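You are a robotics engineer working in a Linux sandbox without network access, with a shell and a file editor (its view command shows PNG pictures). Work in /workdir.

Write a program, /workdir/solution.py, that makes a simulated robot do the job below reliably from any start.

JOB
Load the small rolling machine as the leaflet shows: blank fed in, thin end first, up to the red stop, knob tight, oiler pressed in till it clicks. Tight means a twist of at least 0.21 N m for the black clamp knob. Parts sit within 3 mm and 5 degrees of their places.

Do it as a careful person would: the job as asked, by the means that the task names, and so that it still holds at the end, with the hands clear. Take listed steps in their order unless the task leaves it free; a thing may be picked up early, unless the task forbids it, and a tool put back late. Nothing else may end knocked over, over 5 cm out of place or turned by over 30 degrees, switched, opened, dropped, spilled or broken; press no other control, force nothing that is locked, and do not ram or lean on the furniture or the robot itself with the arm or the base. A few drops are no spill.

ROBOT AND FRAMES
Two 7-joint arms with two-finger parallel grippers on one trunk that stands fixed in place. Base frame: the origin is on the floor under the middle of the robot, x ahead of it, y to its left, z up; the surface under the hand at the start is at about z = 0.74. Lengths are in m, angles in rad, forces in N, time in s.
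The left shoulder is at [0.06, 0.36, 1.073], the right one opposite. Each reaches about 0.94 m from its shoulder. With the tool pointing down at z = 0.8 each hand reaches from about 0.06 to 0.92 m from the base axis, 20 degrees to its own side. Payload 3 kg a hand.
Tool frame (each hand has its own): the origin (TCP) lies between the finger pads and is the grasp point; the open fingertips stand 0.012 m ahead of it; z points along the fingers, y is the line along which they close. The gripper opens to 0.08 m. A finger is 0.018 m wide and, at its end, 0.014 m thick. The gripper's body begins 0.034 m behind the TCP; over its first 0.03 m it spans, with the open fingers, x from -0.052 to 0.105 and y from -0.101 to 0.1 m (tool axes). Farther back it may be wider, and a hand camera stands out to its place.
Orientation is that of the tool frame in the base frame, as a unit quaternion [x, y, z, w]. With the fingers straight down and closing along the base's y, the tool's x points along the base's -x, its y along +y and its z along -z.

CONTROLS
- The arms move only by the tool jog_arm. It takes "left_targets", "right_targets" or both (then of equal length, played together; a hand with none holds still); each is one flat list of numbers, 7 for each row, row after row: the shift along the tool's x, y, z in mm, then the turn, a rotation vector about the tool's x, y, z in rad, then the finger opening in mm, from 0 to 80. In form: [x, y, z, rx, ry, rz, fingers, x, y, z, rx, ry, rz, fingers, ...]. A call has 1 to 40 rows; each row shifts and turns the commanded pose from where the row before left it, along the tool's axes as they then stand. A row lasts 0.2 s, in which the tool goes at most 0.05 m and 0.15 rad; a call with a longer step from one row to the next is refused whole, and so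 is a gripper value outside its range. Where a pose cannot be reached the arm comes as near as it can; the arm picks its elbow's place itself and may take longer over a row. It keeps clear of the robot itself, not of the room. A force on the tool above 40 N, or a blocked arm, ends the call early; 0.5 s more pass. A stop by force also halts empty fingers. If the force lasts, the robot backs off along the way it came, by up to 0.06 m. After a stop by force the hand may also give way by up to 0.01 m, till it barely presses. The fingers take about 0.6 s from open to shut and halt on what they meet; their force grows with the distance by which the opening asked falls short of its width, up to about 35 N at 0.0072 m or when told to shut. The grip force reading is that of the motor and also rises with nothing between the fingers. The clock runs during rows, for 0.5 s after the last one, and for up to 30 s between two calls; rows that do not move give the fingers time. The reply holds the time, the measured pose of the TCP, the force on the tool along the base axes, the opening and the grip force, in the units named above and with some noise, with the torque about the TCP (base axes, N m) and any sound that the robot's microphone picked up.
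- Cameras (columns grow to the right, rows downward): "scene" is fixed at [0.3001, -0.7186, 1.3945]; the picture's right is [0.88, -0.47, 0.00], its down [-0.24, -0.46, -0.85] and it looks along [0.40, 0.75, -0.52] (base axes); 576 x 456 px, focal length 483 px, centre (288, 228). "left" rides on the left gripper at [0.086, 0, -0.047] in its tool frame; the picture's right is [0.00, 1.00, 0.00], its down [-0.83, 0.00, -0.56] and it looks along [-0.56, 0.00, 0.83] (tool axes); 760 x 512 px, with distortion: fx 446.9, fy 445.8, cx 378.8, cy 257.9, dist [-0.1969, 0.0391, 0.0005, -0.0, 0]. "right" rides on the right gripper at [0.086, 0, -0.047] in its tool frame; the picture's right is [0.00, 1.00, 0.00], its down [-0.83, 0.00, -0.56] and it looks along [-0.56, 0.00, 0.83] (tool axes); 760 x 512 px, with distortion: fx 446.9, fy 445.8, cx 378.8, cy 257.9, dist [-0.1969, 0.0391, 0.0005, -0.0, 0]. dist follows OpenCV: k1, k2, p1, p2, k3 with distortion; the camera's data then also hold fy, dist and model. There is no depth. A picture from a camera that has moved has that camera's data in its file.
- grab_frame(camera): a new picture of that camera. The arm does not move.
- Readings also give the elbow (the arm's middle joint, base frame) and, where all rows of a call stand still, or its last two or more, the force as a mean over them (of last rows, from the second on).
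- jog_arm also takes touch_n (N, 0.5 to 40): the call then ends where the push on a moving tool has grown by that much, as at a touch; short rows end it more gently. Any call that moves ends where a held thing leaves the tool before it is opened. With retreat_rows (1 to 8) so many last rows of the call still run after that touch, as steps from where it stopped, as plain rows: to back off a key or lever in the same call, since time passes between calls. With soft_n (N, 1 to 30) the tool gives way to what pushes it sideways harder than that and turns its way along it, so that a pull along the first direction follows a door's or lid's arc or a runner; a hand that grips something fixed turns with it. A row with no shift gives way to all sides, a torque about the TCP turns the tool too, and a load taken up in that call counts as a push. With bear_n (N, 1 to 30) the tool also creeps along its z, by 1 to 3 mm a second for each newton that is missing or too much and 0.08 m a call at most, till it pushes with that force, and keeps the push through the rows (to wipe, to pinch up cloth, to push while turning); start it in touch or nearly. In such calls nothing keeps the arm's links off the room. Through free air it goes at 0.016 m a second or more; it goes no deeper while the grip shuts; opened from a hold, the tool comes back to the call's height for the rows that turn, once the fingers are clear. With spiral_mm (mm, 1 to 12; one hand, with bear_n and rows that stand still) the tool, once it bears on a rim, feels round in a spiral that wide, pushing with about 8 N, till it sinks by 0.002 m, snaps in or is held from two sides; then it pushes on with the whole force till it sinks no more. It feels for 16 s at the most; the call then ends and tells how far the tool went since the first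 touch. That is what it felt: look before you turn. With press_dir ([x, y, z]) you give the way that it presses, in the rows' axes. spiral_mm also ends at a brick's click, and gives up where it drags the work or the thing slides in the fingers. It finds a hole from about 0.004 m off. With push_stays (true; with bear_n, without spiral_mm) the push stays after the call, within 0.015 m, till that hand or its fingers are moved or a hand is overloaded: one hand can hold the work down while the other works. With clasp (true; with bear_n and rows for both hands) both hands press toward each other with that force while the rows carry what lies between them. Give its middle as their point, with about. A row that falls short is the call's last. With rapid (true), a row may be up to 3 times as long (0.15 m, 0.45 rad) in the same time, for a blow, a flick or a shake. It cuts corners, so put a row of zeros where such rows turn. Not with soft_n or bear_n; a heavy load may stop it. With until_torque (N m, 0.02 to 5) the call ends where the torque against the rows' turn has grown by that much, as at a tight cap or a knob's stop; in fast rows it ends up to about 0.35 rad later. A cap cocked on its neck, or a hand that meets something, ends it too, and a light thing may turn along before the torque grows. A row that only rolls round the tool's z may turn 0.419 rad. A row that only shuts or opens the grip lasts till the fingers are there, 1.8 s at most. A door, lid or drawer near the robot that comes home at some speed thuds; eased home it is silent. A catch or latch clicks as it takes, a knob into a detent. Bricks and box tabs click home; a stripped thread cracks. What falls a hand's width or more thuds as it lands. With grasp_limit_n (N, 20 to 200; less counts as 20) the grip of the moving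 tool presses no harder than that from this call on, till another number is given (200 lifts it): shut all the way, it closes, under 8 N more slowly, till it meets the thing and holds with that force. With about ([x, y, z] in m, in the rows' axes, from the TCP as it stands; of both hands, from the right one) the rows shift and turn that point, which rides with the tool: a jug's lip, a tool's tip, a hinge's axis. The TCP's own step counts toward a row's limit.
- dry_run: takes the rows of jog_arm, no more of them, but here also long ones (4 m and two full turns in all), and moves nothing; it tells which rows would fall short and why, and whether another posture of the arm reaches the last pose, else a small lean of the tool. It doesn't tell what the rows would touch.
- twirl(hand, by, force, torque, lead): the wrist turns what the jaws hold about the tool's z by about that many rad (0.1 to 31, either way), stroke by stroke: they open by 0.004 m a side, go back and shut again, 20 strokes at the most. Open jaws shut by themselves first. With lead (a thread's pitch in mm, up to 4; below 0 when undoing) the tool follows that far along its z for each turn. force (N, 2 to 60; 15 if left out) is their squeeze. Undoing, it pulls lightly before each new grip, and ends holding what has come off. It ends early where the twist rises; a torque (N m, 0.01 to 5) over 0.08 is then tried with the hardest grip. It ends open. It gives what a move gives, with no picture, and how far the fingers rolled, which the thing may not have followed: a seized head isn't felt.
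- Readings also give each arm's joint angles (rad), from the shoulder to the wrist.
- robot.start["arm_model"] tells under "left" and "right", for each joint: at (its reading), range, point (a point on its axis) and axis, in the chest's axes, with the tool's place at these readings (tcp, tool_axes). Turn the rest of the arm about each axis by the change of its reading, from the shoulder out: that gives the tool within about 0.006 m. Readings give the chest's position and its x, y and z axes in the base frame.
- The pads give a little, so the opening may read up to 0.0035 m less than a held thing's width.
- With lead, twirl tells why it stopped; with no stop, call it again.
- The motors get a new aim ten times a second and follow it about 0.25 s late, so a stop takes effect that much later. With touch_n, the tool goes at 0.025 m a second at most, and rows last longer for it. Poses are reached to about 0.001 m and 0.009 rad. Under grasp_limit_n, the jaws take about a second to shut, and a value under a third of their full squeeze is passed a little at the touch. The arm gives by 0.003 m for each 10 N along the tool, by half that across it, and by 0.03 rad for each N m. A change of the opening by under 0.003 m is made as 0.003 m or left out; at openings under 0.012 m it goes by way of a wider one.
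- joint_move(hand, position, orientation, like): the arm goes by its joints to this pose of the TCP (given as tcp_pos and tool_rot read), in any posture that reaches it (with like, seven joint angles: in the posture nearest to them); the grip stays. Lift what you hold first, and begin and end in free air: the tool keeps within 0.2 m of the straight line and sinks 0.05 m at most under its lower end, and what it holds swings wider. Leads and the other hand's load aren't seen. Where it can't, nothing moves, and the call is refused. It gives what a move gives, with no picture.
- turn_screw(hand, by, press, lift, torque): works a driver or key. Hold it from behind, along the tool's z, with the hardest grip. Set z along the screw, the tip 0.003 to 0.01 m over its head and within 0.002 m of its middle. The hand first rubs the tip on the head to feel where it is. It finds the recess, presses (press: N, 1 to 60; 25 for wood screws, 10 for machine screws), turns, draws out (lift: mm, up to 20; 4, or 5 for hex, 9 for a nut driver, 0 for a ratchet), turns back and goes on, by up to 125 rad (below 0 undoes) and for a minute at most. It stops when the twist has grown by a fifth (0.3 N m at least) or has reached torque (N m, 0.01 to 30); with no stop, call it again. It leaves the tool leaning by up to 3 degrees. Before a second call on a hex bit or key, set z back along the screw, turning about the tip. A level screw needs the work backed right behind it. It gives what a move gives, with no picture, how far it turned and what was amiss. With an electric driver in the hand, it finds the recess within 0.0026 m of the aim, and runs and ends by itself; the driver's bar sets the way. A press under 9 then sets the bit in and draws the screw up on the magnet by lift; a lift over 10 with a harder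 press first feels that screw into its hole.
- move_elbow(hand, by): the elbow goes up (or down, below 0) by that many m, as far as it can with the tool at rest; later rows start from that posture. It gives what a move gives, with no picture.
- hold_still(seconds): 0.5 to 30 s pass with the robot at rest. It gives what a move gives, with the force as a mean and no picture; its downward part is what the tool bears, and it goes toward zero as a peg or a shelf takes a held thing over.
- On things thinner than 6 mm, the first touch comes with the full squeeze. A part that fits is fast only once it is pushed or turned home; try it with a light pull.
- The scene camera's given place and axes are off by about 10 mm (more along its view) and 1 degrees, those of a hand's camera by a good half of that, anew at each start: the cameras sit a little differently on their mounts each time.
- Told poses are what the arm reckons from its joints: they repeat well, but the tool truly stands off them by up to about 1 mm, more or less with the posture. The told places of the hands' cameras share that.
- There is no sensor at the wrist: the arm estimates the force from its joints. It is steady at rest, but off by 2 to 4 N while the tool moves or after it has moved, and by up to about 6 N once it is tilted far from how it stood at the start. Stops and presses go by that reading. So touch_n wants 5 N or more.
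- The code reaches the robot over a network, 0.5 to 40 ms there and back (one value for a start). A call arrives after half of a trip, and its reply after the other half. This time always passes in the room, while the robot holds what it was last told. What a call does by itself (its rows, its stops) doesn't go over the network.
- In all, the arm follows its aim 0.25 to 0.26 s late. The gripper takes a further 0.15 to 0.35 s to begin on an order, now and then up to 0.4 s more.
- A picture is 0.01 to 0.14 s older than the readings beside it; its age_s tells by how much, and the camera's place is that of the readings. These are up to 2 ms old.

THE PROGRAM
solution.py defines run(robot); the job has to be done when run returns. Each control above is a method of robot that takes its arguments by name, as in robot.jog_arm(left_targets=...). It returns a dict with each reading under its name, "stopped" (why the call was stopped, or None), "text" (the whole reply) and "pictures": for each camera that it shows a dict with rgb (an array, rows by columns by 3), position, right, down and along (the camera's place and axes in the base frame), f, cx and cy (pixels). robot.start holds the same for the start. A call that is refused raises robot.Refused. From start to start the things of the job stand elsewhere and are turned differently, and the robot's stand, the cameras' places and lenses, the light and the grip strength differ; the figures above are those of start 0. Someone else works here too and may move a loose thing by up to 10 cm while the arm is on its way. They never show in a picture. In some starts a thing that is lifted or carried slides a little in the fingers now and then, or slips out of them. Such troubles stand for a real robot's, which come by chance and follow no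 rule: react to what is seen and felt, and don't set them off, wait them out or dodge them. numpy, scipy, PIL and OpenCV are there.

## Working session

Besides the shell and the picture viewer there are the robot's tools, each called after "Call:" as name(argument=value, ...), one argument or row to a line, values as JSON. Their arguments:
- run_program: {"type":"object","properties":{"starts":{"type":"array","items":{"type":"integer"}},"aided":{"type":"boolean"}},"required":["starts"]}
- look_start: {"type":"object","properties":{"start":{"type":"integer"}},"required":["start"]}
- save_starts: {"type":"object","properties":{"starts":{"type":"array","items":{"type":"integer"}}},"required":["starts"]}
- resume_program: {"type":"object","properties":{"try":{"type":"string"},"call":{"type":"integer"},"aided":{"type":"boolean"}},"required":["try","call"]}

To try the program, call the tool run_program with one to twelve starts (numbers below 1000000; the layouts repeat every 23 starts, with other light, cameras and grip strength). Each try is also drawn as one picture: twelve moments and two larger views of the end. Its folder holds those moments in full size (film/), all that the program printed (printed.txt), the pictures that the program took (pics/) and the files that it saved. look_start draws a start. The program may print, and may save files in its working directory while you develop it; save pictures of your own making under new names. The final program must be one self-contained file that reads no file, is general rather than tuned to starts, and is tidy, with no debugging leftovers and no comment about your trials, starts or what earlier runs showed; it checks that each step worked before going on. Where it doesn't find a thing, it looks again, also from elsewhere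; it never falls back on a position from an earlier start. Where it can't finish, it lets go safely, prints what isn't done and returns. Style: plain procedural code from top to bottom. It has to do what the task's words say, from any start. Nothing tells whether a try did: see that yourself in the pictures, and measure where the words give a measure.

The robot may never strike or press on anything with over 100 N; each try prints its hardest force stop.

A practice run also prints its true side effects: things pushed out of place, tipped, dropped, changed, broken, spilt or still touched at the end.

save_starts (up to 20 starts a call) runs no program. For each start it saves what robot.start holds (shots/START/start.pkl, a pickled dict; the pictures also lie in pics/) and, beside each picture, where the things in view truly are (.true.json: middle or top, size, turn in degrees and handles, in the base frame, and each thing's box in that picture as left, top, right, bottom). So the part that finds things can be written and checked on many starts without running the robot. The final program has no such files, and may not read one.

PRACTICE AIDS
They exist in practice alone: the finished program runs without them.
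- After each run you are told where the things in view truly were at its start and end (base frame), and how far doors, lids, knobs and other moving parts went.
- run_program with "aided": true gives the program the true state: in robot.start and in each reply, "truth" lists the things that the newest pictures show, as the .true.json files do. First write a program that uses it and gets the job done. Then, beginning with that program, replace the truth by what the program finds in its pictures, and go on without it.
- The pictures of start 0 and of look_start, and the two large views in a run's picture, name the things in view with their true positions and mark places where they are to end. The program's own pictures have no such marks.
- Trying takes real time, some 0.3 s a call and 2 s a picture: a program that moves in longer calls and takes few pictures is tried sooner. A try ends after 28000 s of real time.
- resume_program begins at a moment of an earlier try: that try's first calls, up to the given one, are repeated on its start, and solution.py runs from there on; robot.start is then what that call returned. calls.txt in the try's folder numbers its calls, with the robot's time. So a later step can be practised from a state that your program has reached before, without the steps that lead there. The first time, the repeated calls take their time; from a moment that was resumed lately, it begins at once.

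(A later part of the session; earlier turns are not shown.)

```bash
cd /workdir && cat src/20_models.py src/40_room.py src/60_find.py
```

```text
# ---------------------------------------------------------------- the things of the job
# The machine's frame lies on the bench top; its y is the way in which the blank is fed.

AXIS_Z, FLOOR_Z = 70.0, 16.0          # heights of the feed axis and of all pockets' floors
RAIL_Z, PLATE_Z = 22.0, 28.0
REST_YS = (-102.0, -198.0)
STUD = np.array([23.0, -258.0, 92.0])
SOCKET = np.array([0.0, -7.0, 109.4])
STOP_Y, GUARD_Y, HOLDER_Y, PUSHER_X = 88.0, 44.0, -20.0, 11.0

MACHINE = make_model([
    block(-35, 48, -301, -22, 0, FLOOR_Z, False),
    block(-33.5, 47.1, -300.1, -23, FLOOR_Z, RAIL_Z, False),
    block(-98, 98, -22, 210, 0, FLOOR_Z, False),
    block(-96, 96, -23.8, 115.8, FLOOR_Z, PLATE_Z),
    block(-90, 90, 118, 208, FLOOR_Z, 118, False),
    dull(block(-93.7, 93.2, 115, 209.3, 117.6, 122.6)),
    block(-26, 26, HOLDER_Y, 6.1, PLATE_Z, 100.2),
    lathe(SOCKET, EZ, [(-9.2, 8), (0, 8)]),
    lathe(STUD, EZ, [(-76, 3.9), (0, 3.9)]),
    *[lathe((x, 0, AXIS_Z), EY, profile, False, 12) for x in (-42, 42)
      for profile in ([(25, 37), (65, 37)], [(65, 10), (110, 10)], [(109, 19), (118, 19)], [(17, 16), (25, 16)])],
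    dull(block(-122, -78, -370.3, -70, 0.4, 4)),
    *vee(-100, 17, 13, 16, -143, -127, 4, 29, False), *vee(-100, 17, 13, 16, -313, -297, 4, 29, False),
    dull(block(-181.1, -128.9, 16.2, 128.1, 0.4, 4)),
    lathe((-155, 38, 0), EZ, [(4, 10.6), (15.5, 10.6)]),
    *vee(-155, 22, 18, 8, 100, 123, 4, 26, False),
], [
    mark([(-33.5, -24, RAIL_Z), (-33.5, -300.1, RAIL_Z), (47.1, -300.1, RAIL_Z), (47.1, -24, RAIL_Z)], EZ)[:3],
    *[pocket(0, y, RAIL_Z, 40.8, 24.8) for y in REST_YS], pocket(PUSHER_X, STUD[1], RAIL_Z, 50.8, 36.8),
    pocket(0, STOP_Y, PLATE_Z, 20.8, 20.8), *[pocket(x, GUARD_Y, PLATE_Z, 5.9, 57.4) for x in (-86.5, 86.5)],
    hole(SOCKET, EZ, 4.4), hole((0, HOLDER_Y, AXIS_Z), -EY, 14.5),
    *[hole((x, y, PLATE_Z + 0.3), EZ, 4.5) for x in (-84, 84) for y in (-10, 102)],
], 3.0)


# Each part's z is its axis or its upright; standing parts have their origin under the foot.
def turned(*profiles):
    return [lathe((0, 0, 0), EZ, profile) for profile in profiles]


def footed(outline, half, chamfer):
    """A prism along y whose foot is chamfered; the outline lists (x, z), and x = 0 is a cut through the part."""
    foot = [(x - np.sign(x) * chamfer, side * (half - chamfer), 0) for x, z in outline if z == 0 for side in (-1, 1)]
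    return solid(foot + [(x, side * half, max(z, chamfer)) for x, z in outline for side in (-1, 1)])


def lobes(profile):
    """A grip with six lobes, as three pairs; the profile lists (height, mean radius)."""
    angles = np.array([-38, -30, -15, -7.5, 0, 7.5, 15, 30, 38])
    bulge = np.where(np.abs(angles) > 30, 0.85, 1 + 0.077 * np.cos(np.radians(6 * angles)))
    return [solid([turn(EZ, a + pair + side)[:3, 0] * radius * b + EZ * z
                   for z, radius in profile for a, b in zip(angles, bulge) for side in (0, 180)]) for pair in (0, 60, 120)]


MODELS = {
    "rest": make_model([footed([(0, 0), (s * 20, 0), (s * 20, 57), (s * 13.3, 57), (0, 43.9)], 11.95, 1.3) for s in (-1, 1)]),
    "stop": make_model([footed([(-9.8, 0), (9.8, 0), (9.8, 88), (-9.8, 88)], 9.8, 2)]
                       + turned([(88, 9), (92, 13), (109.9, 13), (112, 11.1)])),
    "bush": make_model(turned([(-12, 16.9), (0, 16.9)], [(0, 13), (24.7, 13), (26.2, 11.5)]), [hole((0, 0, -12), -EZ, 11.5)]),
    "blank": make_model(turned([(-150, 6), (-149, 7.05), (-100, 7.05)],
                               *[[(z, 7.05), (z + 45, 7.05)] for z in range(-100, 80, 45)],
                               [(80, 7.05), (126.1, 7.05), (130, 4.4)], [(130, 4.4), (149.1, 4.4), (150, 3.5)])),
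    "pusher": make_model([footed([(-25.1, 0), (25.1, 0), (25.1, 68), (-25.1, 68)], 18.05, 1.3),
                          lathe((-11, 0, 54), EY, [(18, 7), (31.1, 7), (34.8, 5.1)])], [hole((12, 0, 68), EZ, 4.8)]),
    "knob": make_model(turned([(0, 8.9), (10, 8.9)]) + lobes([(10, 15.85), (20.8, 15.85), (24, 13.1)])),
    "oiler": make_model(turned([(0, 2.9), (0.8, 3.7), (9.1, 3.7)], [(9.1, 8), (14.2, 8)], [(14.2, 8), (17.1, 12), (20.2, 12)],
                               [(20.2, 11.85), (40.3, 11.85)], [(40.3, 12), (43.4, 12), (46, 4)])),
    "guard": make_model([dull(block(-89.4, 89.4, s * 24.2, s * 27.9, 102, 103.75)) for s in (-1, 1)]
                        + turned([(102, 6.9), (109, 6.9)], [(109, 6.9), (111.8, 11.9), (123.9, 11.9), (126, 10.1)])
                        + [{**dull(pane), "clear": True} for pane in (block(-89.2, -84.25, -27.45, 27.45, 0, 101.7),
                                                                      block(84.25, 89.2, -27.45, 27.45, 0, 101.7),
                                                                      block(-89, 89, -27.4, 27.4, 97.5, 101.7, False))]),
}

# On the bench the blank's flanks mirror the wood, and only this core stands out, by its tint.
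BLANK_CORE = make_model(turned([(-150, 6.2), (127, 6.2), (130, 3.9)], [(130, 3.9), (150, 3.9)]))

# Each part's colour, with the solids that have it, and into how many like sectors it falls about its z.
PAINT = {"rest": ("green", [0, 1]), "stop": ("red", [0, 1]), "bush": ("gold", [0, 1]), "blank": ("grey", range(7)),
         "pusher": ("blue", [0]), "knob": ("black", [1, 2, 3]), "oiler": ("gold", [0, 1, 2, 3, 4]), "guard": ("gold", [0, 1, 3])}
SECTORS = {"rest": 2, "stop": 4, "bush": 36, "blank": 36, "pusher": 1, "knob": 6, "oiler": 36, "guard": 2}

# The ways in which each part can lie, as turns from its upright; the first is how it is laid out.
STANCES = {"rest": [(EX, 0), (EX, 90), (EY, 90), (EX, 180)], "stop": [(EX, 0), (EX, 88), (EX, 180)],
           "bush": [(EX, 99), (EX, 0), (EX, 180)], "blank": [(EX, 90)],
           "pusher": [(EX, 0), (EX, 90), (EY, 90), (EY, -90), (EX, 180), (EX, -65)],
           "knob": [(EX, 0), (EX, 180), (EX, 52), (EX, 90)], "oiler": [(EX, 90), (EX, 180)], "guard": [(EX, 0), (EX, 90)]}

# The ways in which it may be put down: those that are steady, and some from which it tips into a steady one.
PUT_DOWN = {**STANCES, "pusher": STANCES["pusher"][:5], "oiler": STANCES["oiler"][:1],
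            "bush": STANCES["bush"] + [(EX, 82)], "knob": STANCES["knob"] + [(EX, 102)]}

# Where each part belongs, in the machine's frame and in the leaflet's order.
PLACES = {"front rest": shift(0, REST_YS[0], FLOOR_Z), "rear rest": shift(0, REST_YS[1], FLOOR_Z),
          "stop": shift(0, STOP_Y, FLOOR_Z), "bush": shift(0, HOLDER_Y, AXIS_Z) @ turn(EX, -90),
          "blank": shift(0, STOP_Y - 160, AXIS_Z) @ turn(EX, -90), "pusher": shift(PUSHER_X, STUD[1], FLOOR_Z),
          "knob": shift(*STUD[:2], FLOOR_Z + 68), "oiler": shift(*(SOCKET - 9 * EZ)), "guard": shift(0, GUARD_Y, FLOOR_Z)}

LEAFLET = make_model([prism([(0, 0), (0, 3), (189, 265), (193, 265), (193, 0)], -210, 210)], spacing=5.0)

# The hand in the tool's frame, and one finger with its pad on the plane y = 0.
HAND = make_model([
    solid([(x * a, y * b, z) for a in (-1, 1) for b in (-1, 1)
           for x, y, z in ((17, 95, -34), (20, 101, -42), (21, 102, -100), (32, 32, -98), (16, 100, -126))], False),
    block(-52, -20, -17, 17, -83, -45, False),
    prism([(74, -56), (94, -44), (107, -66), (88, -80)], -14, 14, False),
    prism([(86, -58), (90, -70), (28, -100), (24, -88)], -6, 6, False),
    lathe((0, 0, 0), EZ, [(-150, 48), (-106, 48)], False, 12),
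    block(-30, 30, -90, 90, -152, -106, False),
])
FINGER = make_model([
    block(-9, 9, 0, 14, -6, 12, False),
    solid([(x * a, y, z) for a in (-1, 1)
           for x, y, z in ((9, 0, -6), (9, 14, 0), (10.5, 8, -22), (10.5, 26, -20), (10.5, 8, -34), (10.5, 26.5, -34))], False),
])
FINGER["slack"] = -1.5


# The sharp edges of each finger's black pad, on the side that the camera sees.
PAD_EDGES = [((8.65, 9.5, -4), (8.65, 9.5, 7)), ((-6, 7.8, -6.35), (6, 7.8, -6.35)),
             ((8.55, 3, 9.8), (8.55, 7, 9.8)), ((-8.8, 3, -5.6), (-8.8, 7, -5.6))]
PADS = [make_model([block(-1, 1, 4, 5, 0, 1, False)],
                   [[(*np.multiply(edge, (side, 1, 1)), *[unit((side, 0, -1))] * 2) for edge in PAD_EDGES]], 1.0)
        for side in (1, -1)]

# ---------------------------------------------------------------- what is known of the room

SCENE = {"bench": 740.0, "top": None, "machine": None, "leaflet": None, "ground": None}
PARTS = {}                            # the pose of each loose part, by its name
LAST_SEEN = {}                        # for a part that has gone missing, where it last was
DONE = []                             # the parts that are fitted
HELD = {}                             # for a hand that holds a part: its name and its pose in the tool's frame
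OUTLINES = {}                         # for such a hand: the part's edges as its camera has traced them
MAP_CORNER, MAP_SIZE = np.array([400.0, -800.0]), (800, 1500)
GAPS = np.array([1, 2, 3, 5, 8, 12, 20])
TRAVEL_Z = 140.0                      # an empty hand travels this high, above any loose part
CARRY_GAP = 20.0                      # a load goes only this far above what is under it, so that it cannot fall far


def kind(name):
    return name.split()[-1]


def model_of(name):
    return MODELS[kind(name)]


def loose_parts():
    return [name for name in PARTS if name not in DONE]


def surroundings(*left_out):
    """The things that may hide something or stand in the way, each as its model and its pose."""
    fixed = [(m, SCENE[key]) for m, key in ((MACHINE, "machine"), (LEAFLET, "leaflet")) if SCENE[key] is not None]
    return fixed + [(model_of(name), pose) for name, pose in PARTS.items() if name not in left_out]


def height_map(things):
    """For each mm of the bench, how high these things stand on it."""
    heights = np.zeros(MAP_SIZE, np.float32)
    for model, pose in things:
        for part in model["solids"]:
            corners = carry(pose, part["corners"]) - (*MAP_CORNER, SCENE["bench"])
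            low = np.floor(corners[:, :2].min(0)).astype(int).clip(0, MAP_SIZE)
            high = (np.ceil(corners[:, :2].max(0)).astype(int) + 1).clip(0, MAP_SIZE)
            x, y = np.ogrid[low[0]:high[0], low[1]:high[1]]
            top = np.full(high - low, np.inf)
            for a, b, c, d in ConvexHull(corners).equations:
                if c > 1e-3:
                    top = np.minimum(top, (0.3 * np.hypot(a, b) - d - a * x - b * y) / c)
            for a, b, d in ConvexHull(corners[:, :2]).equations:
                top[a * x + b * y + d > 0.3] = 0
            patch = heights[low[0]:high[0], low[1]:high[1]]
            patch[:] = np.maximum(patch, top)
    return heights


def widened(heights, gap):
    return cv2.dilate(heights, cv2.getStructuringElement(cv2.MORPH_ELLIPSE, (2 * gap + 1,) * 2))


def obstacle_map(things):
    """The height map, widened by each of the gaps."""
    heights, layers = height_map(things), np.empty((len(GAPS), *MAP_SIZE), np.float16)
    for k, step in enumerate(np.diff(np.r_[0, GAPS])):
        layers[k] = heights = widened(heights, int(step))
    return layers


def height_at(heights, points):
    row, column = ((points[..., k] + (0.5 - MAP_CORNER[k])).astype(np.int32).clip(0, MAP_SIZE[k] - 1) for k in (0, 1))
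    found = heights.reshape(*heights.shape[:-2], -1).take(row * MAP_SIZE[1] + column, -1)
    return np.add(found, SCENE["bench"], dtype=np.float32)


def carry_all(poses, points):
    return points @ poses[:, :3, :3].transpose(0, 2, 1) + poses[:, None, :3, 3]


def gap_of(obstacles, points, headroom):
    """For each set of points, the widest of the gaps that they keep; headroom is the share of it kept from above."""
    spare = (points[..., 2].astype(np.float32) - height_at(obstacles, points)).min(-1).T
    return np.where(spare >= np.maximum(GAPS * headroom, 0.8), GAPS, 0).max(-1)


# ---------------------------------------------------------------- what the arms can reach

SHOULDER = {}
ROLL_MIDDLE, ROLL_SWING = {"left": 45.0, "right": -45.0}, 164.0
UPPER_ARM, FOREARM, WRIST_OFFSET, WRIST_BACK = 326.6, 392.8, 88.0, 207.0
DOWN = np.diag([-1.0, 1.0, -1.0, 1.0])
HAND_SKIN, FINGER_SKIN = skin(HAND["solids"], 9.0), skin(FINGER["solids"], 4.0)
HAND_SKIN = HAND_SKIN[depth_in(HAND, HAND_SKIN) < 1]
WRIST_SKIN = np.vstack([ring(-EZ * 66 * np.cos(a), EZ, 66 * np.sin(a), n) for a, n in ((0, 1), (0.5, 8), (1, 14), (1.5, 18))])


def posture(hand, tools):
    """For each tool pose: the reach to spare, the wrist's roll and its bend to spare, and its two joints."""
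    z = tools[:, :3, 2]
    back = tools[:, :3, 3] - WRIST_BACK * z
    along = ((back - SHOULDER[hand]) * z).sum(1)
    across = back - SHOULDER[hand] - along[:, None] * z
    radius = np.linalg.norm(across, axis=1)
    out = across / radius[:, None]
    stretch = np.hypot(along, radius - WRIST_OFFSET)
    roll = np.degrees(np.arctan2((out * tools[:, :3, 1]).sum(1), -(out * tools[:, :3, 0]).sum(1)))
    corner = np.arccos(((FOREARM ** 2 + stretch ** 2 - UPPER_ARM ** 2) / (2 * FOREARM * stretch)).clip(-1, 1))
    return {"stretch": stretch, "reach": np.minimum(UPPER_ARM + FOREARM - stretch, stretch - 220),
            "roll": (roll - ROLL_MIDDLE[hand] + 180) % 360 - 180,
            "bend": np.degrees(np.arctan2(radius - WRIST_OFFSET, along) - corner) + 21,
            "joints": np.stack([back, back - WRIST_OFFSET * out], 1)}


def strain(hand, tools, caution=1.0):
    """A cost for each tool pose that grows toward the arm's limits and is endless close to them."""
    arm = posture(hand, tools)
    spare = np.array([arm["reach"], ROLL_SWING - np.abs(arm["roll"]), arm["bend"]]) - caution * np.array([[4], [14], [4]])
    cost = (3 * np.exp(-spare.clip(0) / np.array([[14], [14], [8]]))).sum(0)
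    return np.where((spare > 0).all(0), cost, np.inf)


def finger_points(opening):
    one = FINGER_SKIN + EY * opening / 2
    return np.vstack([one, one * (1, -1, 1)])


def body_points(hand, tools):
    wrist = posture(hand, tools)["joints"][:, :, None] + WRIST_SKIN
    return np.concatenate([carry_all(tools, HAND_SKIN), wrist.reshape(len(tools), 2 * len(WRIST_SKIN), 3)], 1)


def lean_and_yaw(tool):
    """A tool's turn, split into a turn about the vertical and then a lean."""
    level = upright(tool, EZ, -EZ)[:3, :3]
    return rotvec(tool[:3, :3] @ level.T), np.arctan2(-level[0, 1], level[1, 1])


def sweep(hand, start, end):
    """Poses, three to a row, along the straight way between two; the hand turns the way round that its wrist allows."""
    (lean0, yaw0), (lean1, yaw1) = lean_and_yaw(start), lean_and_yaw(end)
    ways = []
    for swing in (yaw1 - yaw0 + np.pi) % (2 * np.pi) - np.pi + np.array([0, -2 * np.pi, 2 * np.pi]):
        distance, angle = np.linalg.norm(end[:3, 3] - start[:3, 3]), np.hypot(swing, np.linalg.norm(lean1 - lean0))
        count = 3 * int(1 + max(distance / 41, angle / 0.125))
        ways.append(np.array([frame(start[:3, 3] * (1 - s) + end[:3, 3] * s,
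                                    rot(lean0 * (1 - s) + lean1 * s) @ rot(EZ * (yaw0 + swing * s)) @ DOWN[:3, :3])
                              for s in np.linspace(0, 1, count + 1)]))
< truncated lines 269-359 >
....05) / MODELS[part_kind]["radius"]
    spread = [6, 6, 4 if leaning else 0.4, tilt, tilt, 0.2]
    return judge(part_kind, refine(MODELS[part_kind], pose, views, others, spread, ROUGH), views, others)


def best_fit(part_kind, guesses, views, others):
    """The best of the fits from these guesses; a leaning one counts only where it is clearly better."""
    views = [v for v in views if project(v, carry(guesses[0], SKINS[part_kind]))[1].any()]
    if not views:
        return {"pose": guesses[0], "merit": 0.0, "evidence": 0.0}
    level = max((fit_lying(part_kind, guess, views, others) for guess in guesses), key=lambda fit: fit["evidence"])
    leaning = fit_lying(part_kind, level["pose"], views, others, True)
    better = leaning["merit"] > level["merit"] + (0.06 if len(views) > 1 else 0.15)
    tilt, lift = angle_between(leaning["pose"][2, :3], level["pose"][2, :3]), leaning["pose"][2, 3] - level["pose"][2, 3]
    return leaning if better and max(tilt, abs(lift)) > 3 else level


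def look_alikes(part_kind, pose):
    """The pose, and those that are easily taken for it: turned about the vertical, or end for end."""
    centre = frame(carry(pose, BODY_MIDDLE.get(part_kind, MODELS[part_kind]["middle"])))
    angles = (0, 30, 60) if part_kind == "stop" else (0, 20, 40) if part_kind == "knob" else (0, 180)
    return [centre @ turn(EZ, angle) @ inv(centre) @ pose for angle in angles]


def guesses_at(part_kind, spot, views):
    """The poses near this spot that lay most of the part within its colour, for each way it can lie."""
    ground = cv2.erode(SCENE["ground"], np.ones((7, 7)))
    half = int((MODELS[part_kind]["radius"] + 24) / VOXEL)
    corner = np.array([*(spot - half * VOXEL), SCENE["bench"]])
    size = np.array([2 * half + 1, 2 * half + 1, int((2 * MODELS[part_kind]["radius"] + 30) / VOXEL)]).clip(max=(99, 99, 54))
    share = colour_share(views, PAINT[part_kind][0], np.moveaxis(np.indices(size), 0, -1) * VOXEL + corner)
    share = ndimage.gaussian_filter(share, 0.7)
    span = 45 if part_kind == "stop" else 18
    offsets = np.mgrid[-span:span + 1:3, -span:span + 1:3, :1].reshape(3, -1).T + (*spot, SCENE["bench"])
    guesses = []
    for number, lie in enumerate(STANCES[part_kind]):
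        period = 360 // SECTORS[part_kind] if lie[1] % 180 == 0 else 360
        lying, tries = stance(part_kind, *lie), []
        if part_kind == "guard":      # only its top has a colour
            lying = frame(carry(lying, PAINTED["guard"]).mean(0) * (-1, -1, 0)) @ lying
        for yaw in range(0, period, 4 if part_kind == "guard" else 10):
            pose = turn(EZ, yaw) @ lying
            lowest = carry(pose, SKINS[part_kind])
            lowest = lowest[lowest[:, 2] < 12][::3] + offsets[:, None]
            places = offsets + np.outer((height_at(ground, lowest) - lowest[..., 2]).max(1).clip(0), EZ)
            painted = carry(pose, PAINTED[part_kind][::2]) + places[:, None]
            cells = np.round((painted - corner) / VOXEL).astype(int).clip(0, size - 1)
            gain = share[cells[..., 0], cells[..., 1], cells[..., 2]].mean(1)
            tries.append((gain.max(), shift(*places[gain.argmax()]) @ pose))
        gains = np.array([t[0] for t in tries])
        peaks = [t for t, top in zip(tries, ndimage.maximum_filter1d(gains, 5, mode="wrap")) if t[0] >= top]
        guesses += sorted(peaks, key=lambda t: -t[0])[:2] + ([] if number or part_kind == "guard" else tries[::2])
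    best = max(gain for gain, _ in guesses)
    return [pose for gain, pose in guesses if gain > max(0.75 * best, 0.15)]


def over_bench(points):
    cells = np.round((points[..., :2] - PLAN[0, 0]) / CELL).astype(int).clip(0, np.array(PLAN.shape[:2]) - 1)
    return SCENE["top"][cells[..., 0], cells[..., 1]]


def colour_hull(part_kind, views, others, corner, size, step):
    """On a grid of points, the share of the pictures that show the part's colour, of those that can see the point."""
    colour = PAINT[part_kind][0]
    points = np.moveaxis(np.indices(size), 0, -1) * step + corner
    votes = [colour_votes(view, colour, points, blind_spots(view, colour)) for view in views]
    highest = height_at(widened(height_map(others), 20), points) + 2 * MODELS[part_kind]["radius"]
    some = (np.sum([shown for shown, _ in votes], 0) >= 2) & over_bench(points) & (points[..., 2] < highest)
    able = np.array([counts[some] & in_sight(view, points[some], others) for view, (_, counts) in zip(views, votes)])
    agree = (able & np.array([shown[some] for shown, _ in votes])).sum(0)
    share = np.zeros(size, np.float32)
    share[some] = np.where(agree >= 2, agree / (able.sum(0) + 0.2), 0)
    return share


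def lumps(share, count):
    """The grid cells of the largest lumps in a colour hull."""
    labels = ndimage.label(ndimage.binary_dilation(share > 0.75, iterations=2))[0] * (share > 0.75)
    sizes = np.bincount(labels.ravel())[1:]
    return [np.argwhere(labels == 1 + k) for k in np.argsort(-sizes)[:count] if sizes[k] > max(5, 0.15 * sizes.max())]


def tumbled_guesses(part_kind, views, share, corner, cells):
    """Poses of any tilt in which a part lies within a lump of its colour and spans it in each picture."""
    painted = PAINTED[part_kind][::len(PAINTED[part_kind]) // 120 + 1]
    lump, centre = cells * VOXEL + corner, painted.mean(0)
    compass = ring(np.zeros(3), EZ, 1.0, 12)[:, :2].T
    spans = [(project(view, lump)[0] @ compass).max(0) for view in views]
    random = np.random.default_rng(0)

    def fill(axes, places):
        points = (painted - centre) @ axes.transpose(0, 2, 1) + places[:, None]
        within = ndimage.map_coordinates(share, np.moveaxis((points - corner) / VOXEL, -1, 0), order=1).mean(1)
        short = [(span - (project(view, points)[0] @ compass).max(1)).clip(0).mean(1) for view, span in zip(views, spans)]
        return within - np.mean(short, 0) / 15

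    axes, places = Rotation.random(400, random).as_matrix(), np.tile(lump.mean(0), (400, 1))
    score = fill(axes, places)
    for size in np.geomspace(10, 1, 70):
        new_axes = Rotation.from_rotvec(random.normal(0, size / MODELS[part_kind]["radius"], places.shape)).as_matrix() @ axes
        new_places = places + random.normal(0, size / 2, places.shape)
        new_score = fill(new_axes, new_places)
        better = new_score > score
        axes[better], places[better], score[better] = new_axes[better], new_places[better], new_score[better]
        kept = np.argsort(-score)[:int(len(score) * 0.985)]
        axes, places, score = axes[kept], places[kept], score[kept]
    guesses = []
    for pose in (frame(place, turned_axes) @ frame(-centre) for place, turned_axes in zip(places, axes)):
        if all(max(apart(part_kind, pose, other)) > 10 for other in guesses):
            guesses.append(pose)
    return guesses[:24]


def search_tumbled(part_kind, views, others, near):
    """Fits of a part that may have fallen near this spot and come to rest in any way."""
    corner = np.array([*(near[:2] - 70 * VOXEL), SCENE["bench"]])
    share = colour_hull(part_kind, views, others, corner, (141, 141, 56), VOXEL)
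    smooth, found = ndimage.gaussian_filter(share, 0.6), []
    for cells in lumps(share, 2):
        guesses = tumbled_guesses(part_kind, views, smooth, corner, cells)
        fits = [fit_lying(part_kind, guess, views, others, True) for guess in guesses]
        fits = [fit_lying(part_kind, fit["pose"], views, others, True) for fit in sorted(fits, key=lambda f: -f["evidence"])[:8]]
        found.append(max(fits, key=lambda fit: fit["evidence"]))
    return found


def blank_guesses(views):
    """The blank shows as a long bright strip with nothing bright beside it, at whatever height it lies."""
    found = []
    for z in (7, 26, RAIL_Z + 7, AXIS_Z):
        grey = plan_view(views, "grey", SCENE["bench"] + z)
        strip = [(grey, (-150, 150, -4, 4), 1.0), (grey, (-150, 150, 12, 20), -0.6), (grey, (-150, 150, -20, -12), -0.6)]
        pose = best_overlay(strip, range(0, 180, 4), SCENE["bench"] + z)[1]
        yaw = np.degrees(np.arctan2(pose[1, 0], pose[0, 0]))
        found.append(best_overlay(strip, yaw + np.arange(-3, 4), SCENE["bench"] + z))
    return [pose @ turn(EZ, flip) @ turn(EZ, 90) @ turn(EX, 90) @ shift(0, 0, along)
            for _, pose in sorted(found, key=lambda f: -f[0])[:3] for flip in (0, 180) for along in (-10, 0, 10)]


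def straight_edges(view):
    """The longest straight edges in a picture, off the machine, each as the two directions in which its ends lie."""
    ends = cv2.createLineSegmentDetector().detect(smoothed(view["rgb"])[..., 2].astype(np.uint8))[0].reshape(-1, 2, 2)
    known = sample(blind_spots(view, "grey").astype(np.float32), np.linspace(ends[:, 0], ends[:, 1], 9)).mean(0)
    longest = np.argsort(np.linalg.norm(ends[:, 0] - ends[:, 1], axis=1) * (known - 1))[:16]
    lens = np.vstack([np.c_[np.diag(view["focal"]), view["centre"]], EZ])
    flat = cv2.undistortPoints(ends[longest].reshape(-1, 1, 2), lens, view["dist"]).reshape(-1, 2, 2)
    return np.dstack([flat, np.ones((len(flat), 2))]) @ camera(view)[:3, :3].T


def flank_support(views, middles, ways):
    """For each of these axes, how well the pictures show the blank's two flanks along it, and grey between them."""
    points, total = middles[:, None] + np.linspace(-90, 90, 13)[:, None] * ways[:, None], 0
    for view in views:
        side = np.cross(ways, middles - camera(view)[:3, 3])
        side *= 7 / np.linalg.norm(side, axis=1, keepdims=True)
        (one, inside), (other, _) = (project(view, points + sign * side[:, None]) for sign in (-1, 1))
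        normals = (one - other) / (np.linalg.norm(one - other, axis=-1, keepdims=True) + 1e-9)
        strength = np.prod([edge_strength(view, pixels, normals).clip(0, 0.05) for pixels in (one, other)], 0)
        grey, counts = colour_votes(view, "grey", points, blind_spots(view, "grey"))
        total = total + (inside * np.sqrt(strength) * np.where(counts, grey, 0.4)).mean(1)
    return total


def propped_axes(views):
    """Where the blank's axis may run, at any slope, by the straight edges that may be its flanks: the likeliest poses."""
    heights, slopes = np.mgrid[6:130:2.5, -0.7:0.71:0.035].reshape(2, -1, 1)
    found = []
    for view in views:
        for (first, last), sign in product(straight_edges(view), (-1, 1)):
            across, ray = unit(np.cross(first, last)), unit(first + last)
            beside, level = camera(view)[:3, 3] + 7 * sign * across, unit(np.cross(across, EZ))
            middles = beside + ray * (SCENE["bench"] + heights - beside[2]) / min(ray[2], -0.1)
            ways = np.cos(slopes) * level + np.sin(slopes) * np.cross(across, level)
            support = flank_support(views, middles, ways) * over_bench(middles)
            found.append((support.max(), upright(frame(middles[support.argmax()]), EZ, ways[support.argmax()])))
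    return [pose for _, pose in sorted(found, key=lambda f: -f[0])[:5]]


def search_propped(views, others):
    """Fits of a blank that may have fallen across something."""
    found = []
    for axis in propped_axes(views):
        guesses = [axis @ turn(EX, flip) @ shift(0, 0, along) for flip in (0, 180) for along in range(-150, 151, 10)]
        fits = sorted([judge("blank", guess, views, others) for guess in guesses], key=lambda fit: -fit["evidence"])[:6]
        for _ in range(2):
            fits = [fit_lying("blank", fit["pose"], views, others, True) for fit in fits]
        found.append(max(fits, key=lambda fit: fit["evidence"]))
    return found


def colour_spots(part_kind, views, near=None):
    """The spots of the bench over which the pictures show the part's colour best, one for each peak."""
    colour = PAINT[part_kind][0]
    blinds = [blind_spots(view, colour) for view in views]
    heights = (118, 28) if part_kind == "guard" else (14, 38) if part_kind in ("rest", "pusher", "stop") else (15,)
    ground = cv2.erode(SCENE["ground"], np.ones((7, 7)))
    floor = height_at(ground, PLAN).clip(max=SCENE["bench"] + PLATE_Z * (part_kind != "guard"))
    plan = ndimage.gaussian_filter(np.max([plan_view(views, colour, floor + z, blinds) for z in heights], 0), 2.0)
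    plan *= ndimage.binary_dilation(SCENE["top"], iterations=12 if part_kind == "guard" else 6)
    if near is not None:
        plan[np.linalg.norm(PLAN - near[:2], axis=-1) > 120 + MODELS[part_kind]["radius"].clip(40)] = 0
    tops, count = ndimage.label((plan >= ndimage.maximum_filter(plan, 11)) & (plan > max(0.2, 0.45 * plan.max())))
    cells = ndimage.maximum_position(plan, tops, range(1, count + 1)) if count else []
    return [PLAN[cell] for cell in sorted(cells, key=lambda cell: -plan[cell])[:7]]


def search(part_kind, views, others, near=None):
    """Where the pictures show a part of this kind: a list of fits, the best first."""
    if part_kind == "blank":
        groups = [blank_guesses(views)]
    else:
        groups = [guesses_at(part_kind, spot, views) for spot in colour_spots(part_kind, views, near)]
    found = [best_fit(part_kind, guesses, views, others) for guesses in groups if guesses]
    found = [best_fit(part_kind, look_alikes(part_kind, fit["pose"]), views, others) for fit in found if fit["merit"] > 0.1]
    if near is not None:
        fallen = search_propped(views, others) if part_kind == "blank" else search_tumbled(part_kind, views, others, near)
        found += [{**fit, "evidence": 0.9 * fit["evidence"]} for fit in fallen]
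    for model, pose in others:
        found = [f for f in found if (depth_in(model, carry(inv(pose) @ f["pose"], PAINTED[part_kind])) > -2).mean() < 0.3]
    return sorted(found, key=lambda fit: -fit["evidence"])


def find_leaflet(views):
    """The leaflet by the edge where the bench's colour gives way to paper, then by its outline."""
    others = [(MACHINE, SCENE["machine"])]
    blinds = [outline_mask(view, others, 2) for view in views]
    bench = plan_view(views, "bench", SCENE["bench"], blinds)
    paper = plan_view(views, "grey", SCENE["bench"], blinds)
    paper[(PLAN[..., 0] < SCENE["machine"][0, 3] + 40)] = 0
    edge = [(bench, (-24, -4, -210, 210), 1.0), (bench, (4, 60, -210, 210), -1.0), (paper, (4, 60, -210, 210), 0.5),
            (bench, (0, 40, 215, 245), 0.3), (bench, (0, 40, -245, -215), 0.3)]
    _, pose = best_overlay(edge, range(-30, 31, 3), SCENE["bench"])
    return refine(LEAFLET, pose, views, others, [10, 20, 0.1, 1e-3, 1e-3, 0.05], [(3, 20), (3, 10), (3, 4), (2, 0)])


def find_top(views):
    """Where the bench's top is, short of its edges."""
    patches = ndimage.label(ndimage.binary_opening(plan_view(views, "bench", SCENE["bench"]) > 0.45, iterations=2))[0]
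    sizes = np.bincount(patches.ravel())[1:]
    cells = np.argwhere(np.isin(patches, 1 + np.nonzero(sizes > 0.2 * sizes.max())[0]))
    top = cv2.fillConvexPoly(np.zeros(PLAN.shape[:2], np.uint8), cv2.convexHull(cells[:, ::-1].astype(np.int32)), 1)
    return ndimage.binary_erosion(top, iterations=4)
```

```bash
cd /workdir && cat > /tmp/mont.py <<'P'
import sys,cv2,numpy as np,glob
run=sys.argv[1]; out=sys.argv[2]; cols=int(sys.argv[3]); sc=float(sys.argv[4])
ims=[]
for n in sys.argv[5:]:
    f=glob.glob(f"{run}/pics/{n}_*.png")[0]
    im=cv2.imread(f); im=cv2.resize(im,(int(760*sc),int(512*sc)),interpolation=cv2.INTER_AREA); cv2.putText(im,f.split('/')[-1],(5,18),0,0.6,(0,255,255),2); ims.append(im)
while len(ims)%cols: ims.append(0*ims[0])
cv2.imwrite(out,np.vstack([np.hstack(ims[i:i+cols]) for i in range(0,len(ims),cols)]))
P
ls runs/070_start135/pics | grep png | sed -n 1,60p | tr '\n' ' '; grep -c . runs/070_start135/calls.txt; python /tmp/mont.py runs/070_start135 /tmp/a.png 3 0.7 099 105 108 110 115 120 124 129 131
```

```text
000_left.png 000_right.png 000_scene.png 004_right.png 006_right.png 009_right.png 011_right.png 014_right.png 018_left.png 020_left.png 023_left.png 025_left.png 028_left.png 032_right.png 035_right.png 040_right.png 044_right.png 047_right.png 051_right.png 058_right.png 063_right.png 067_right.png 069_right.png 075_right.png 078_right.png 081_right.png 085_right.png 089_right.png 094_right.png 099_left.png 105_left.png 108_left.png 110_left.png 115_left.png 120_left.png 124_left.png 129_right.png 131_right.png 137_right.png 144_left.png 146_left.png 148_left.png 151_left.png 155_right.png 157_right.png 159_right.png 162_right.png 164_right.png 167_left.png 169_left.png 172_left.png 174_left.png 176_left.png 179_left.png 181_left.png 183_left.png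 185_left.png 189_right.png 191_right.png 193_right.png 694
```

View /tmp/a.png

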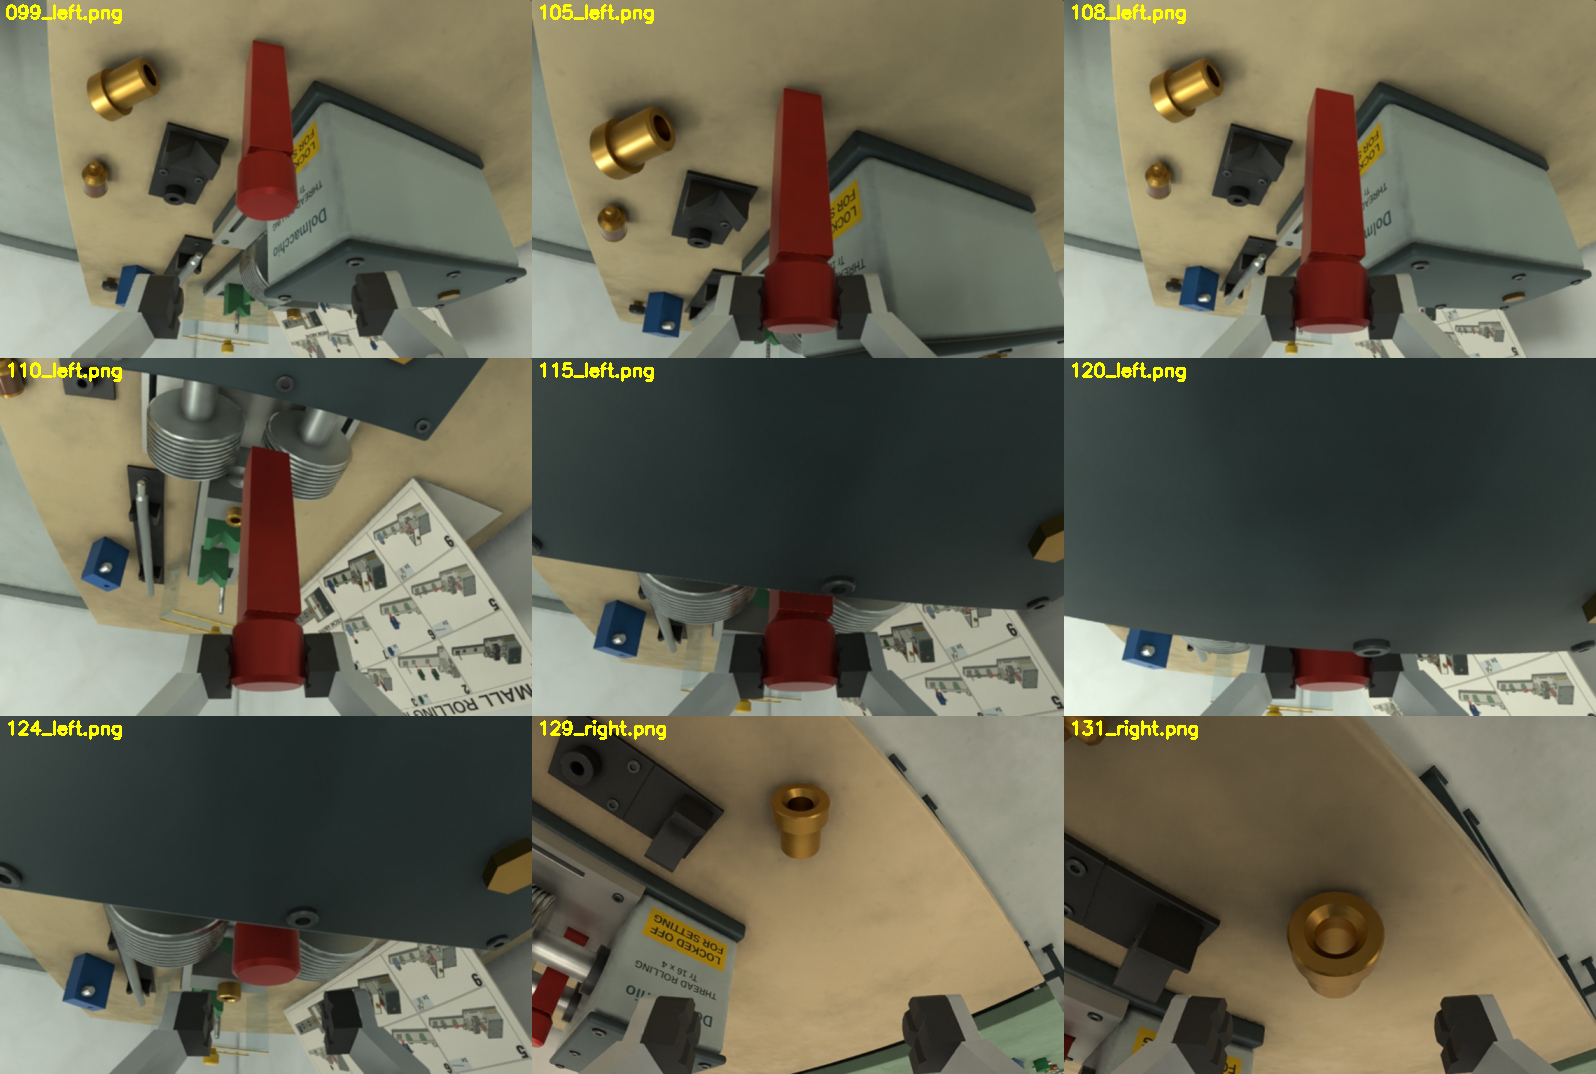

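```bash
cd /workdir && python /tmp/mont.py runs/070_start135 /tmp/a.png 3 0.7 137 144 146 148 151 155 157 159 162 164 167 169; for n in 137_right 144_left 146_left; do cat runs/070_start135/pics/$n.json; echo; done; cat src/85_steps.py
```

```text
{"position": [0.541, 0.0884, 0.7898], "right": [-0.6935, 0.7205, 0.0014], "down": [0.5086, 0.4881, 0.7093], "along": [0.5103, 0.4926, -0.7049], "f": 446.9, "cx": 378.8, "cy": 257.9, "fy": 445.8, "dist": [-0.1969, 0.0391, 0.0005, -0.0, 0], "model": "radial", "age_s": 0.046}
{"position": [0.5412, 0.1526, 1.0846], "right": [-0.0031, 1.0, -0.0036], "down": [0.9774, 0.0039, 0.2111], "along": [0.2111, -0.0028, -0.9774], "f": 446.9, "cx": 378.8, "cy": 257.9, "fy": 445.8, "dist": [-0.1969, 0.0391, 0.0005, -0.0, 0], "model": "radial", "age_s": 0.042}
{"position": [0.4862, 0.0295, 1.0415], "right": [-0.7105, 0.7037, -0.0081], "down": [0.5947, 0.6066, 0.5277], "along": [0.3762, 0.3701, -0.8495], "f": 446.9, "cx": 378.8, "cy": 257.9, "fy": 445.8, "dist": [-0.1969, 0.0391, 0.0005, -0.0, 0], "model": "radial", "age_s": 0.022}

# ---------------------------------------------------------------- the steps of the leaflet

# For each kind of part: the way in which it enters its place, how far, and how far short of it the jaws let go.
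ENTRY = {"rest": (-EZ, 6, 0), "stop": (-EZ, 12, 0), "bush": (EY, 26, 8), "blank": (-EZ, 14, 0), "pusher": (-EZ, 76, 0),
         "knob": (-EZ, 8, 8), "oiler": (-EZ, 9, 0), "guard": (-EZ, 12, 0)}
TIP = 4.5                             # the degrees by which the guard is tipped as it enters


def machine_way(way):
    return SCENE["machine"][:3, :3] @ way


def drop_off(name):
    """Where the jaws let go of the part."""
    way, _, short = ENTRY[kind(name)]
    return frame(-machine_way(way * short + EY * FEED * (name == "blank"))) @ place_of(name)


def in_place(name):
    return seated(name, PARTS[name]) or name == "knob" and started(name)


def started(name):
    """Whether the part is in its place, or on the way into it."""
    if name not in WAY_IN:
        return in_place(name)
    own, (first, last) = inv(place_of(name)) @ PARTS[name], WAY_IN[name]
    return np.hypot(*own[:2, 3]) < 3.5 and first < own[2, 3] < last and angle_between(own[:3, 2], EZ) < 6


def end_options(name, left_out=()):
    """The grasps with which the part can be brought into its place, and the knob turned there."""
    way, depth, short = ENTRY[kind(name)]
    end, before = drop_off(name), -machine_way(way) * (depth - short + 4)
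    others = surroundings(name, *left_out)
    changes = {"bush": [frame(before)], "knob": spun(np.eye(4), end[:3, 3], (-50, 50)),
               "guard": [tipped(end, 0, 3, -4, TIP)]}.get(name, ())
    poses = spun(end, end[:3, 3], range(0, 60, 10) if name == "knob" else (0,))
    return options(name, poses, obstacle_map(others + [(model_of(name), end)]),
                   [(change, np.eye(4), obstacle_map(others)) for change in changes], (end[:3, 3] + before, height_map(others)))


def watch(name, views, changes=(np.eye(4),)):
    """Fits a part on the machine to close views, trying these changes of its pose; gives the machine as seen there."""
    machine = steadied(views)
    fit = fit_near(name, [machine @ inv(SCENE["machine"]) @ PARTS[name] @ change for change in changes], views)
    log("   watch", name, "%.2f" % fit["merit"], p6(inv(machine @ PLACES[name]) @ nearest_twin(name, fit["pose"], place_of(name))))
    if fit["merit"] < SEEN:
        lose(name)
        raise Trouble(f"the {name} is not where it was left")
    PARTS[name] = SCENE["machine"] @ inv(machine) @ fit["pose"]
    return machine


def widest_stroke(hand, tool, centre):
    """The longest clockwise turn, up to 210 degrees, that the hand can make about the stud, as tool poses."""
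    tools = spun(tool, centre, np.arange(720, 0, -7.5))
    tight = room_for(hand, tools, np.full(len(tools), 33.0), obstacle_map(surroundings("knob")))[0]
    runs = ndimage.label((strain(hand, tools) < 2.5) & np.isfinite(tight))[0]
    stroke = tools[runs == np.bincount(runs, minlength=2)[1:].argmax() + 1]
    return stroke[max(len(stroke) - 29, 0) // 2:][:29]


def start_thread(plan):
    """Sets the held knob on the stud and turns it, till a light pull shows that the thread has caught."""
    hand = plan["hand"]
    stroke = widest_stroke(hand, tool_for(hand, plan["end"]), plan["end"][:3, 3])[:21]
    if len(stroke) < 5:
        raise Trouble("the hand cannot turn the knob as it holds it")
    for u, v, _ in offsets(5):
        goal = shift(u, v, 0) @ bring({**plan, "end": stroke[0] @ HELD[hand][1]}, -EZ, 0)
        move(hand, [tool_for(hand, raised(goal, 3))])
        feel(hand, tool_for(hand, raised(goal, -3)), 6, 1.5)
        log("   on stud", bool(LINK["reply"]["stopped"]), p6(inv(goal) @ held_pose(hand)), reading(hand, "force"), len(stroke))
        follow(hand, spun(AIM[hand], goal[:3, 3], -7.5 * np.arange(1, len(stroke))), until_torque=0.5)
        low = tool_pose(hand)
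        log("   turned", p6(inv(goal) @ held_pose(hand)), reading(hand, "force"))
        follow(hand, [low, raised(low, 2), raised(low, 4)], still=2)
        log("   pull", p6(inv(goal) @ held_pose(hand)), reading(hand, "force"))
        if tool_pose(hand)[2, 3] - low[2, 3] < 2.3:
            follow(hand, [low])
            return
    raise Trouble("the knob's thread does not catch")


def tipped(goal, x, y, z, tilt):
    """The change that tips the guard about its feet's near corners, and sets these so far off their slots' rims."""
    corner = frame(goal[:3, 3], SCENE["machine"][:3, :3]) @ shift(0, -28, 0)
    return corner @ shift(x, y, 12 + z) @ turn(EX, tilt) @ inv(corner)


def tip_in(hand, goal):
    """Sets the guard's feet into their slots corners first, and rights it against the slots' ends; gives the goal as found."""
    def tool(*place):
        return tool_for(hand, tipped(goal, *place) @ goal)

    for x in (0, -1, 1, -2, 2, -0.5, 0.5, -1.5, 1.5, -3, 3):
        move(hand, line(AIM[hand], tool(x, 2.5, 2.5, TIP), 4, 0.03))
        feel(hand, tool(x, 2.5, -3, TIP), 6, 2.2)
        log("   tip", x, p6(inv(tool(x, 2.5, 0, TIP) @ HELD[hand][1]) @ held_pose(hand)), reading(hand, "force"))
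        if tool_pose(hand)[2, 3] < tool(x, 2.5, -1.7, TIP)[2, 3]:
            follow(hand, [tool(x, y, -2.5, TIP) for y in (1, -0.5, -2, -3.5)]
                   + [tool(x, -3.5, -2.5, TIP * s) for s in (0.75, 0.5, 0.25, 0)])
            log("   level", p6(inv(goal) @ held_pose(hand)), reading(hand, "force"))
            follow(hand, [tool(x, -3, -4, 0), tool(x, -2, -5.5, 0), tool(x, -1, -7, 0)], touch_n=9)
            log("   righted", p6(inv(goal) @ held_pose(hand)), reading(hand, "force"))
            if short_of(hand, goal, -EZ) < 7:
                return frame(machine_way(EX) * x) @ goal
        move(hand, line(AIM[hand], raised(AIM[hand], 7), 3.6), still=1)
        look_at_load(hand)
    raise Trouble("the guard does not go into its slots")


def insert(plan):
    """Carries the held part to its opening and feels it in."""
    hand, name = plan["hand"], plan["name"]
    way, depth, short = ENTRY[kind(name)]
    way, depth = machine_way(way), depth - short
    goal = bring(plan, way, depth)
    if name == "blank":
        feel(hand, tool_for(hand, goal), 6)
    elif name == "bush":
        slide_in(hand, find_opening(hand, goal, way, depth, 7, offsets(13)), way, depth)
    elif name == "pusher":
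        goal = find_opening(hand, goal, way, depth, 8, offsets(37))
        feel(hand, tool_for(hand, raised(goal, 12)), 15, 4)
        if short_of(hand, goal, way) > 16:
            raise Trouble("the pusher sticks on the stud")
        push_home(hand, find_opening(hand, goal, way, 6, 3.5, offsets(5, 0.7), 5), way, 10)
    elif name == "oiler":
        HEARD.clear()
        feel(hand, tool_for(hand, raised(find_opening(hand, goal, way, depth, 3.5, offsets(37)), -11)), 28, 1.5)
    elif name == "stop":
        push_home(hand, find_opening(hand, goal, way, depth, 6, offsets(39, 1.0, (0, 4.5, -4.5))), way, 10)
    elif name == "guard":
        push_home(hand, tip_in(hand, goal), way, 10)
    else:
        push_home(hand, find_opening(hand, goal, way, depth, 3.5, offsets(9), 3.5), way, 10)
    log("   left at", p6(inv(goal) @ held_pose(hand)), reading(hand, "force"))


def put_in(plan):
    """Leaves the held part in its place, or on the way into it, and sees that it stays there."""
    hand, name = plan["hand"], plan["name"]
    start_thread(plan) if name == "knob" else insert(plan)
    view = let_go(hand, plan["release"])
    changes = [shift(0, 0, z) for z in ((0, -4, 4, 8) if name in WAY_IN else (0,))]
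    watch(name, [view] if shows(view, name) else views_round(middle_of(name)), changes)


def still_to_go(name):
    """How far a part that enters along its own axis stands short of its place."""
    return abs((inv(place_of(name)) @ PARTS[name])[2, 3])


def get_behind(name, rear, way, changes):
    """Sets the shut fingers behind a part, after a look at it; gives the hand and its pose when the part is home."""
    short = still_to_go(name)
    cost, hand, tool = fingers_at(carry(place_of(name), [(0, 0, rear)]) - way * short, way, short, *obstacles_round(name))
    if np.isinf(cost):
        raise Trouble(f"the fingers cannot get at the {name}")
    home = frame(way * short) @ tool
    JAWS[hand] = 50.0
    travel(hand, hover(hand, frame(-way * 8) @ tool))
    view = snap(hand)
    if shows(view, name):
        home = watch(name, [view], changes) @ inv(SCENE["machine"]) @ home
    if not started(name):
        raise Trouble(f"the {name} does not lie as it should")
    behind = frame(-way * (still_to_go(name) + 8)) @ home
    set_jaws(hand, 0)
    move(hand, line(AIM[hand], hover(hand, behind)))
    lower(hand, behind)
    return hand, home


def stand_back(hand, name, way, changes):
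    """Draws the fingers back from a part that they have pushed, and sees whether it is home."""
    move(hand, line(AIM[hand], frame(-way * 12) @ tool_pose(hand), 4))
    rise(hand)
    JAWS[hand] = 50.0
    follow(hand, [], still=2)
    PARTS[name] = place_of(name)
    views = [snap(hand)]
    watch(name, views if shows(views[0], name) else views_round(middle_of(name)), changes)
    if still_to_go(name) > 1.8:
        raise Trouble(f"the {name} is not yet home")


def push_bush():
    way, changes = machine_way(EY), [shift(0, 0, z) for z in (0, -4, -8)]
    hand, home = get_behind("bush", -12, way, changes)
    feel(hand, frame(way * 7) @ home, 22)
    log("   bush pushed", LINK["reply"]["stopped"], p6(tool_pose(hand))[:3] - home[:3, 3], reading(hand, "force"))
    stand_back(hand, "bush", way, changes)


def feed_blank():
    way = machine_way(EY)
    changes = [shift(0, 0, z) @ turn(EX, flip) for flip in (0, 180) for z in (0, -4, 4, -8, 8, -14, 14, -20, 20)]
    hand, home = get_behind("blank", -150, way, changes)
    stopped = feel(hand, frame(-way * 5) @ home, 14, 4)
    log("   blank pushed", stopped, p6(tool_pose(hand))[:3] - home[:3, 3], reading(hand, "force"))
    PARTS["blank"] = frame(way * ((tool_pose(hand)[:3, 3] - home[:3, 3]) @ way)) @ place_of("blank")
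    if stopped:
        raise Trouble("the blank sticks")
    for _ in range(3):                # gently, since the stop gives way in its pocket
        short = (home - tool_pose(hand))[:3, 3] @ way
        if short > 0:
            feel(hand, frame(way * (short + 0.5)) @ AIM[hand], 8, 2.8)
            log("   blank home", p6(tool_pose(hand))[:3] - home[:3, 3], reading(hand, "force"))
    stand_back(hand, "blank", way, changes[:5])


def tighten_knob():
    """Turns the knob stroke by stroke, till it is down on the pusher and no longer follows the fingers."""
    centre, turns = carry(place_of("knob"), (0, 0, 20)), [turn(EZ, yaw) for yaw in (0, 15, 30, 45)]
    strokes = [(hand, widest_stroke(hand, frame(centre) @ DOWN @ turn(EY, lean), centre), abs(lean))
               for hand in JAWS for lean in (0, 10, -10, 20, -20, 30, -30)]
    hand, stroke, _ = max(strokes, key=lambda s: len(s[1]) - s[2] / 3)
    log("   strokes", hand, len(stroke), _)
    if len(stroke) < 5:
        raise Trouble("no hand can turn the knob")
    JAWS[hand] = 48.0
    travel(hand, hover(hand, stroke[0]))
    stroke = watch("knob", [snap(hand)], turns) @ inv(SCENE["machine"]) @ stroke
    lower(hand, stroke[0])
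    watch("knob", [snap(hand)], turns)
    idle = 0
    for _ in range(80):
        before = PARTS["knob"]
        rows = len(stroke) - 1 if still_to_go("knob") > 1.5 else 12 if len(stroke) > 12 and not idle else 4
        set_jaws(hand, 0)
        follow(hand, stroke[1:rows + 1], until_torque=0.4)
        log("   stroke", rows, bool(LINK["reply"]["stopped"]), reading(hand, "force"), reading(hand, "torque"), width(hand), reading(hand, "grip_force"))
        set_jaws(hand, 48)
        reached = int(np.argmin([miss(pose, tool_pose(hand))[1] for pose in stroke]))
        move(hand, stroke[reached::-1], still=1)
        watch("knob", [snap(hand)], turns)
        idle = idle + 1 if still_to_go("knob") < 1.2 and apart("knob", PARTS["knob"], before)[1] < 10 else 0
        if idle == 2:
            mark_("tight")
            return rise(hand)
    raise Trouble("the knob does not get tight")


def clicked():
    return any(word in sound for sound in HEARD for word in ("snap", "click"))


def press_oiler():
    """Presses on the oiler's cap with the shut fingers, unless it has clicked already."""
    if not clicked():
        changes = [shift(0, 0, z) for z in (0, 3)]
        hand, home = get_behind("oiler", 46, -EZ, changes)
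        feel(hand, raised(home, -14), 31, 1.2)
        log("   oiler pressed", LINK["reply"]["stopped"], p6(tool_pose(hand))[:3] - home[:3, 3], reading(hand, "force"))
        stand_back(hand, "oiler", -EZ, changes)
    if not clicked():
        raise Trouble("the oiler has not clicked")


FINISH = {"bush": push_bush, "blank": feed_blank, "knob": tighten_knob, "oiler": press_oiler}
```

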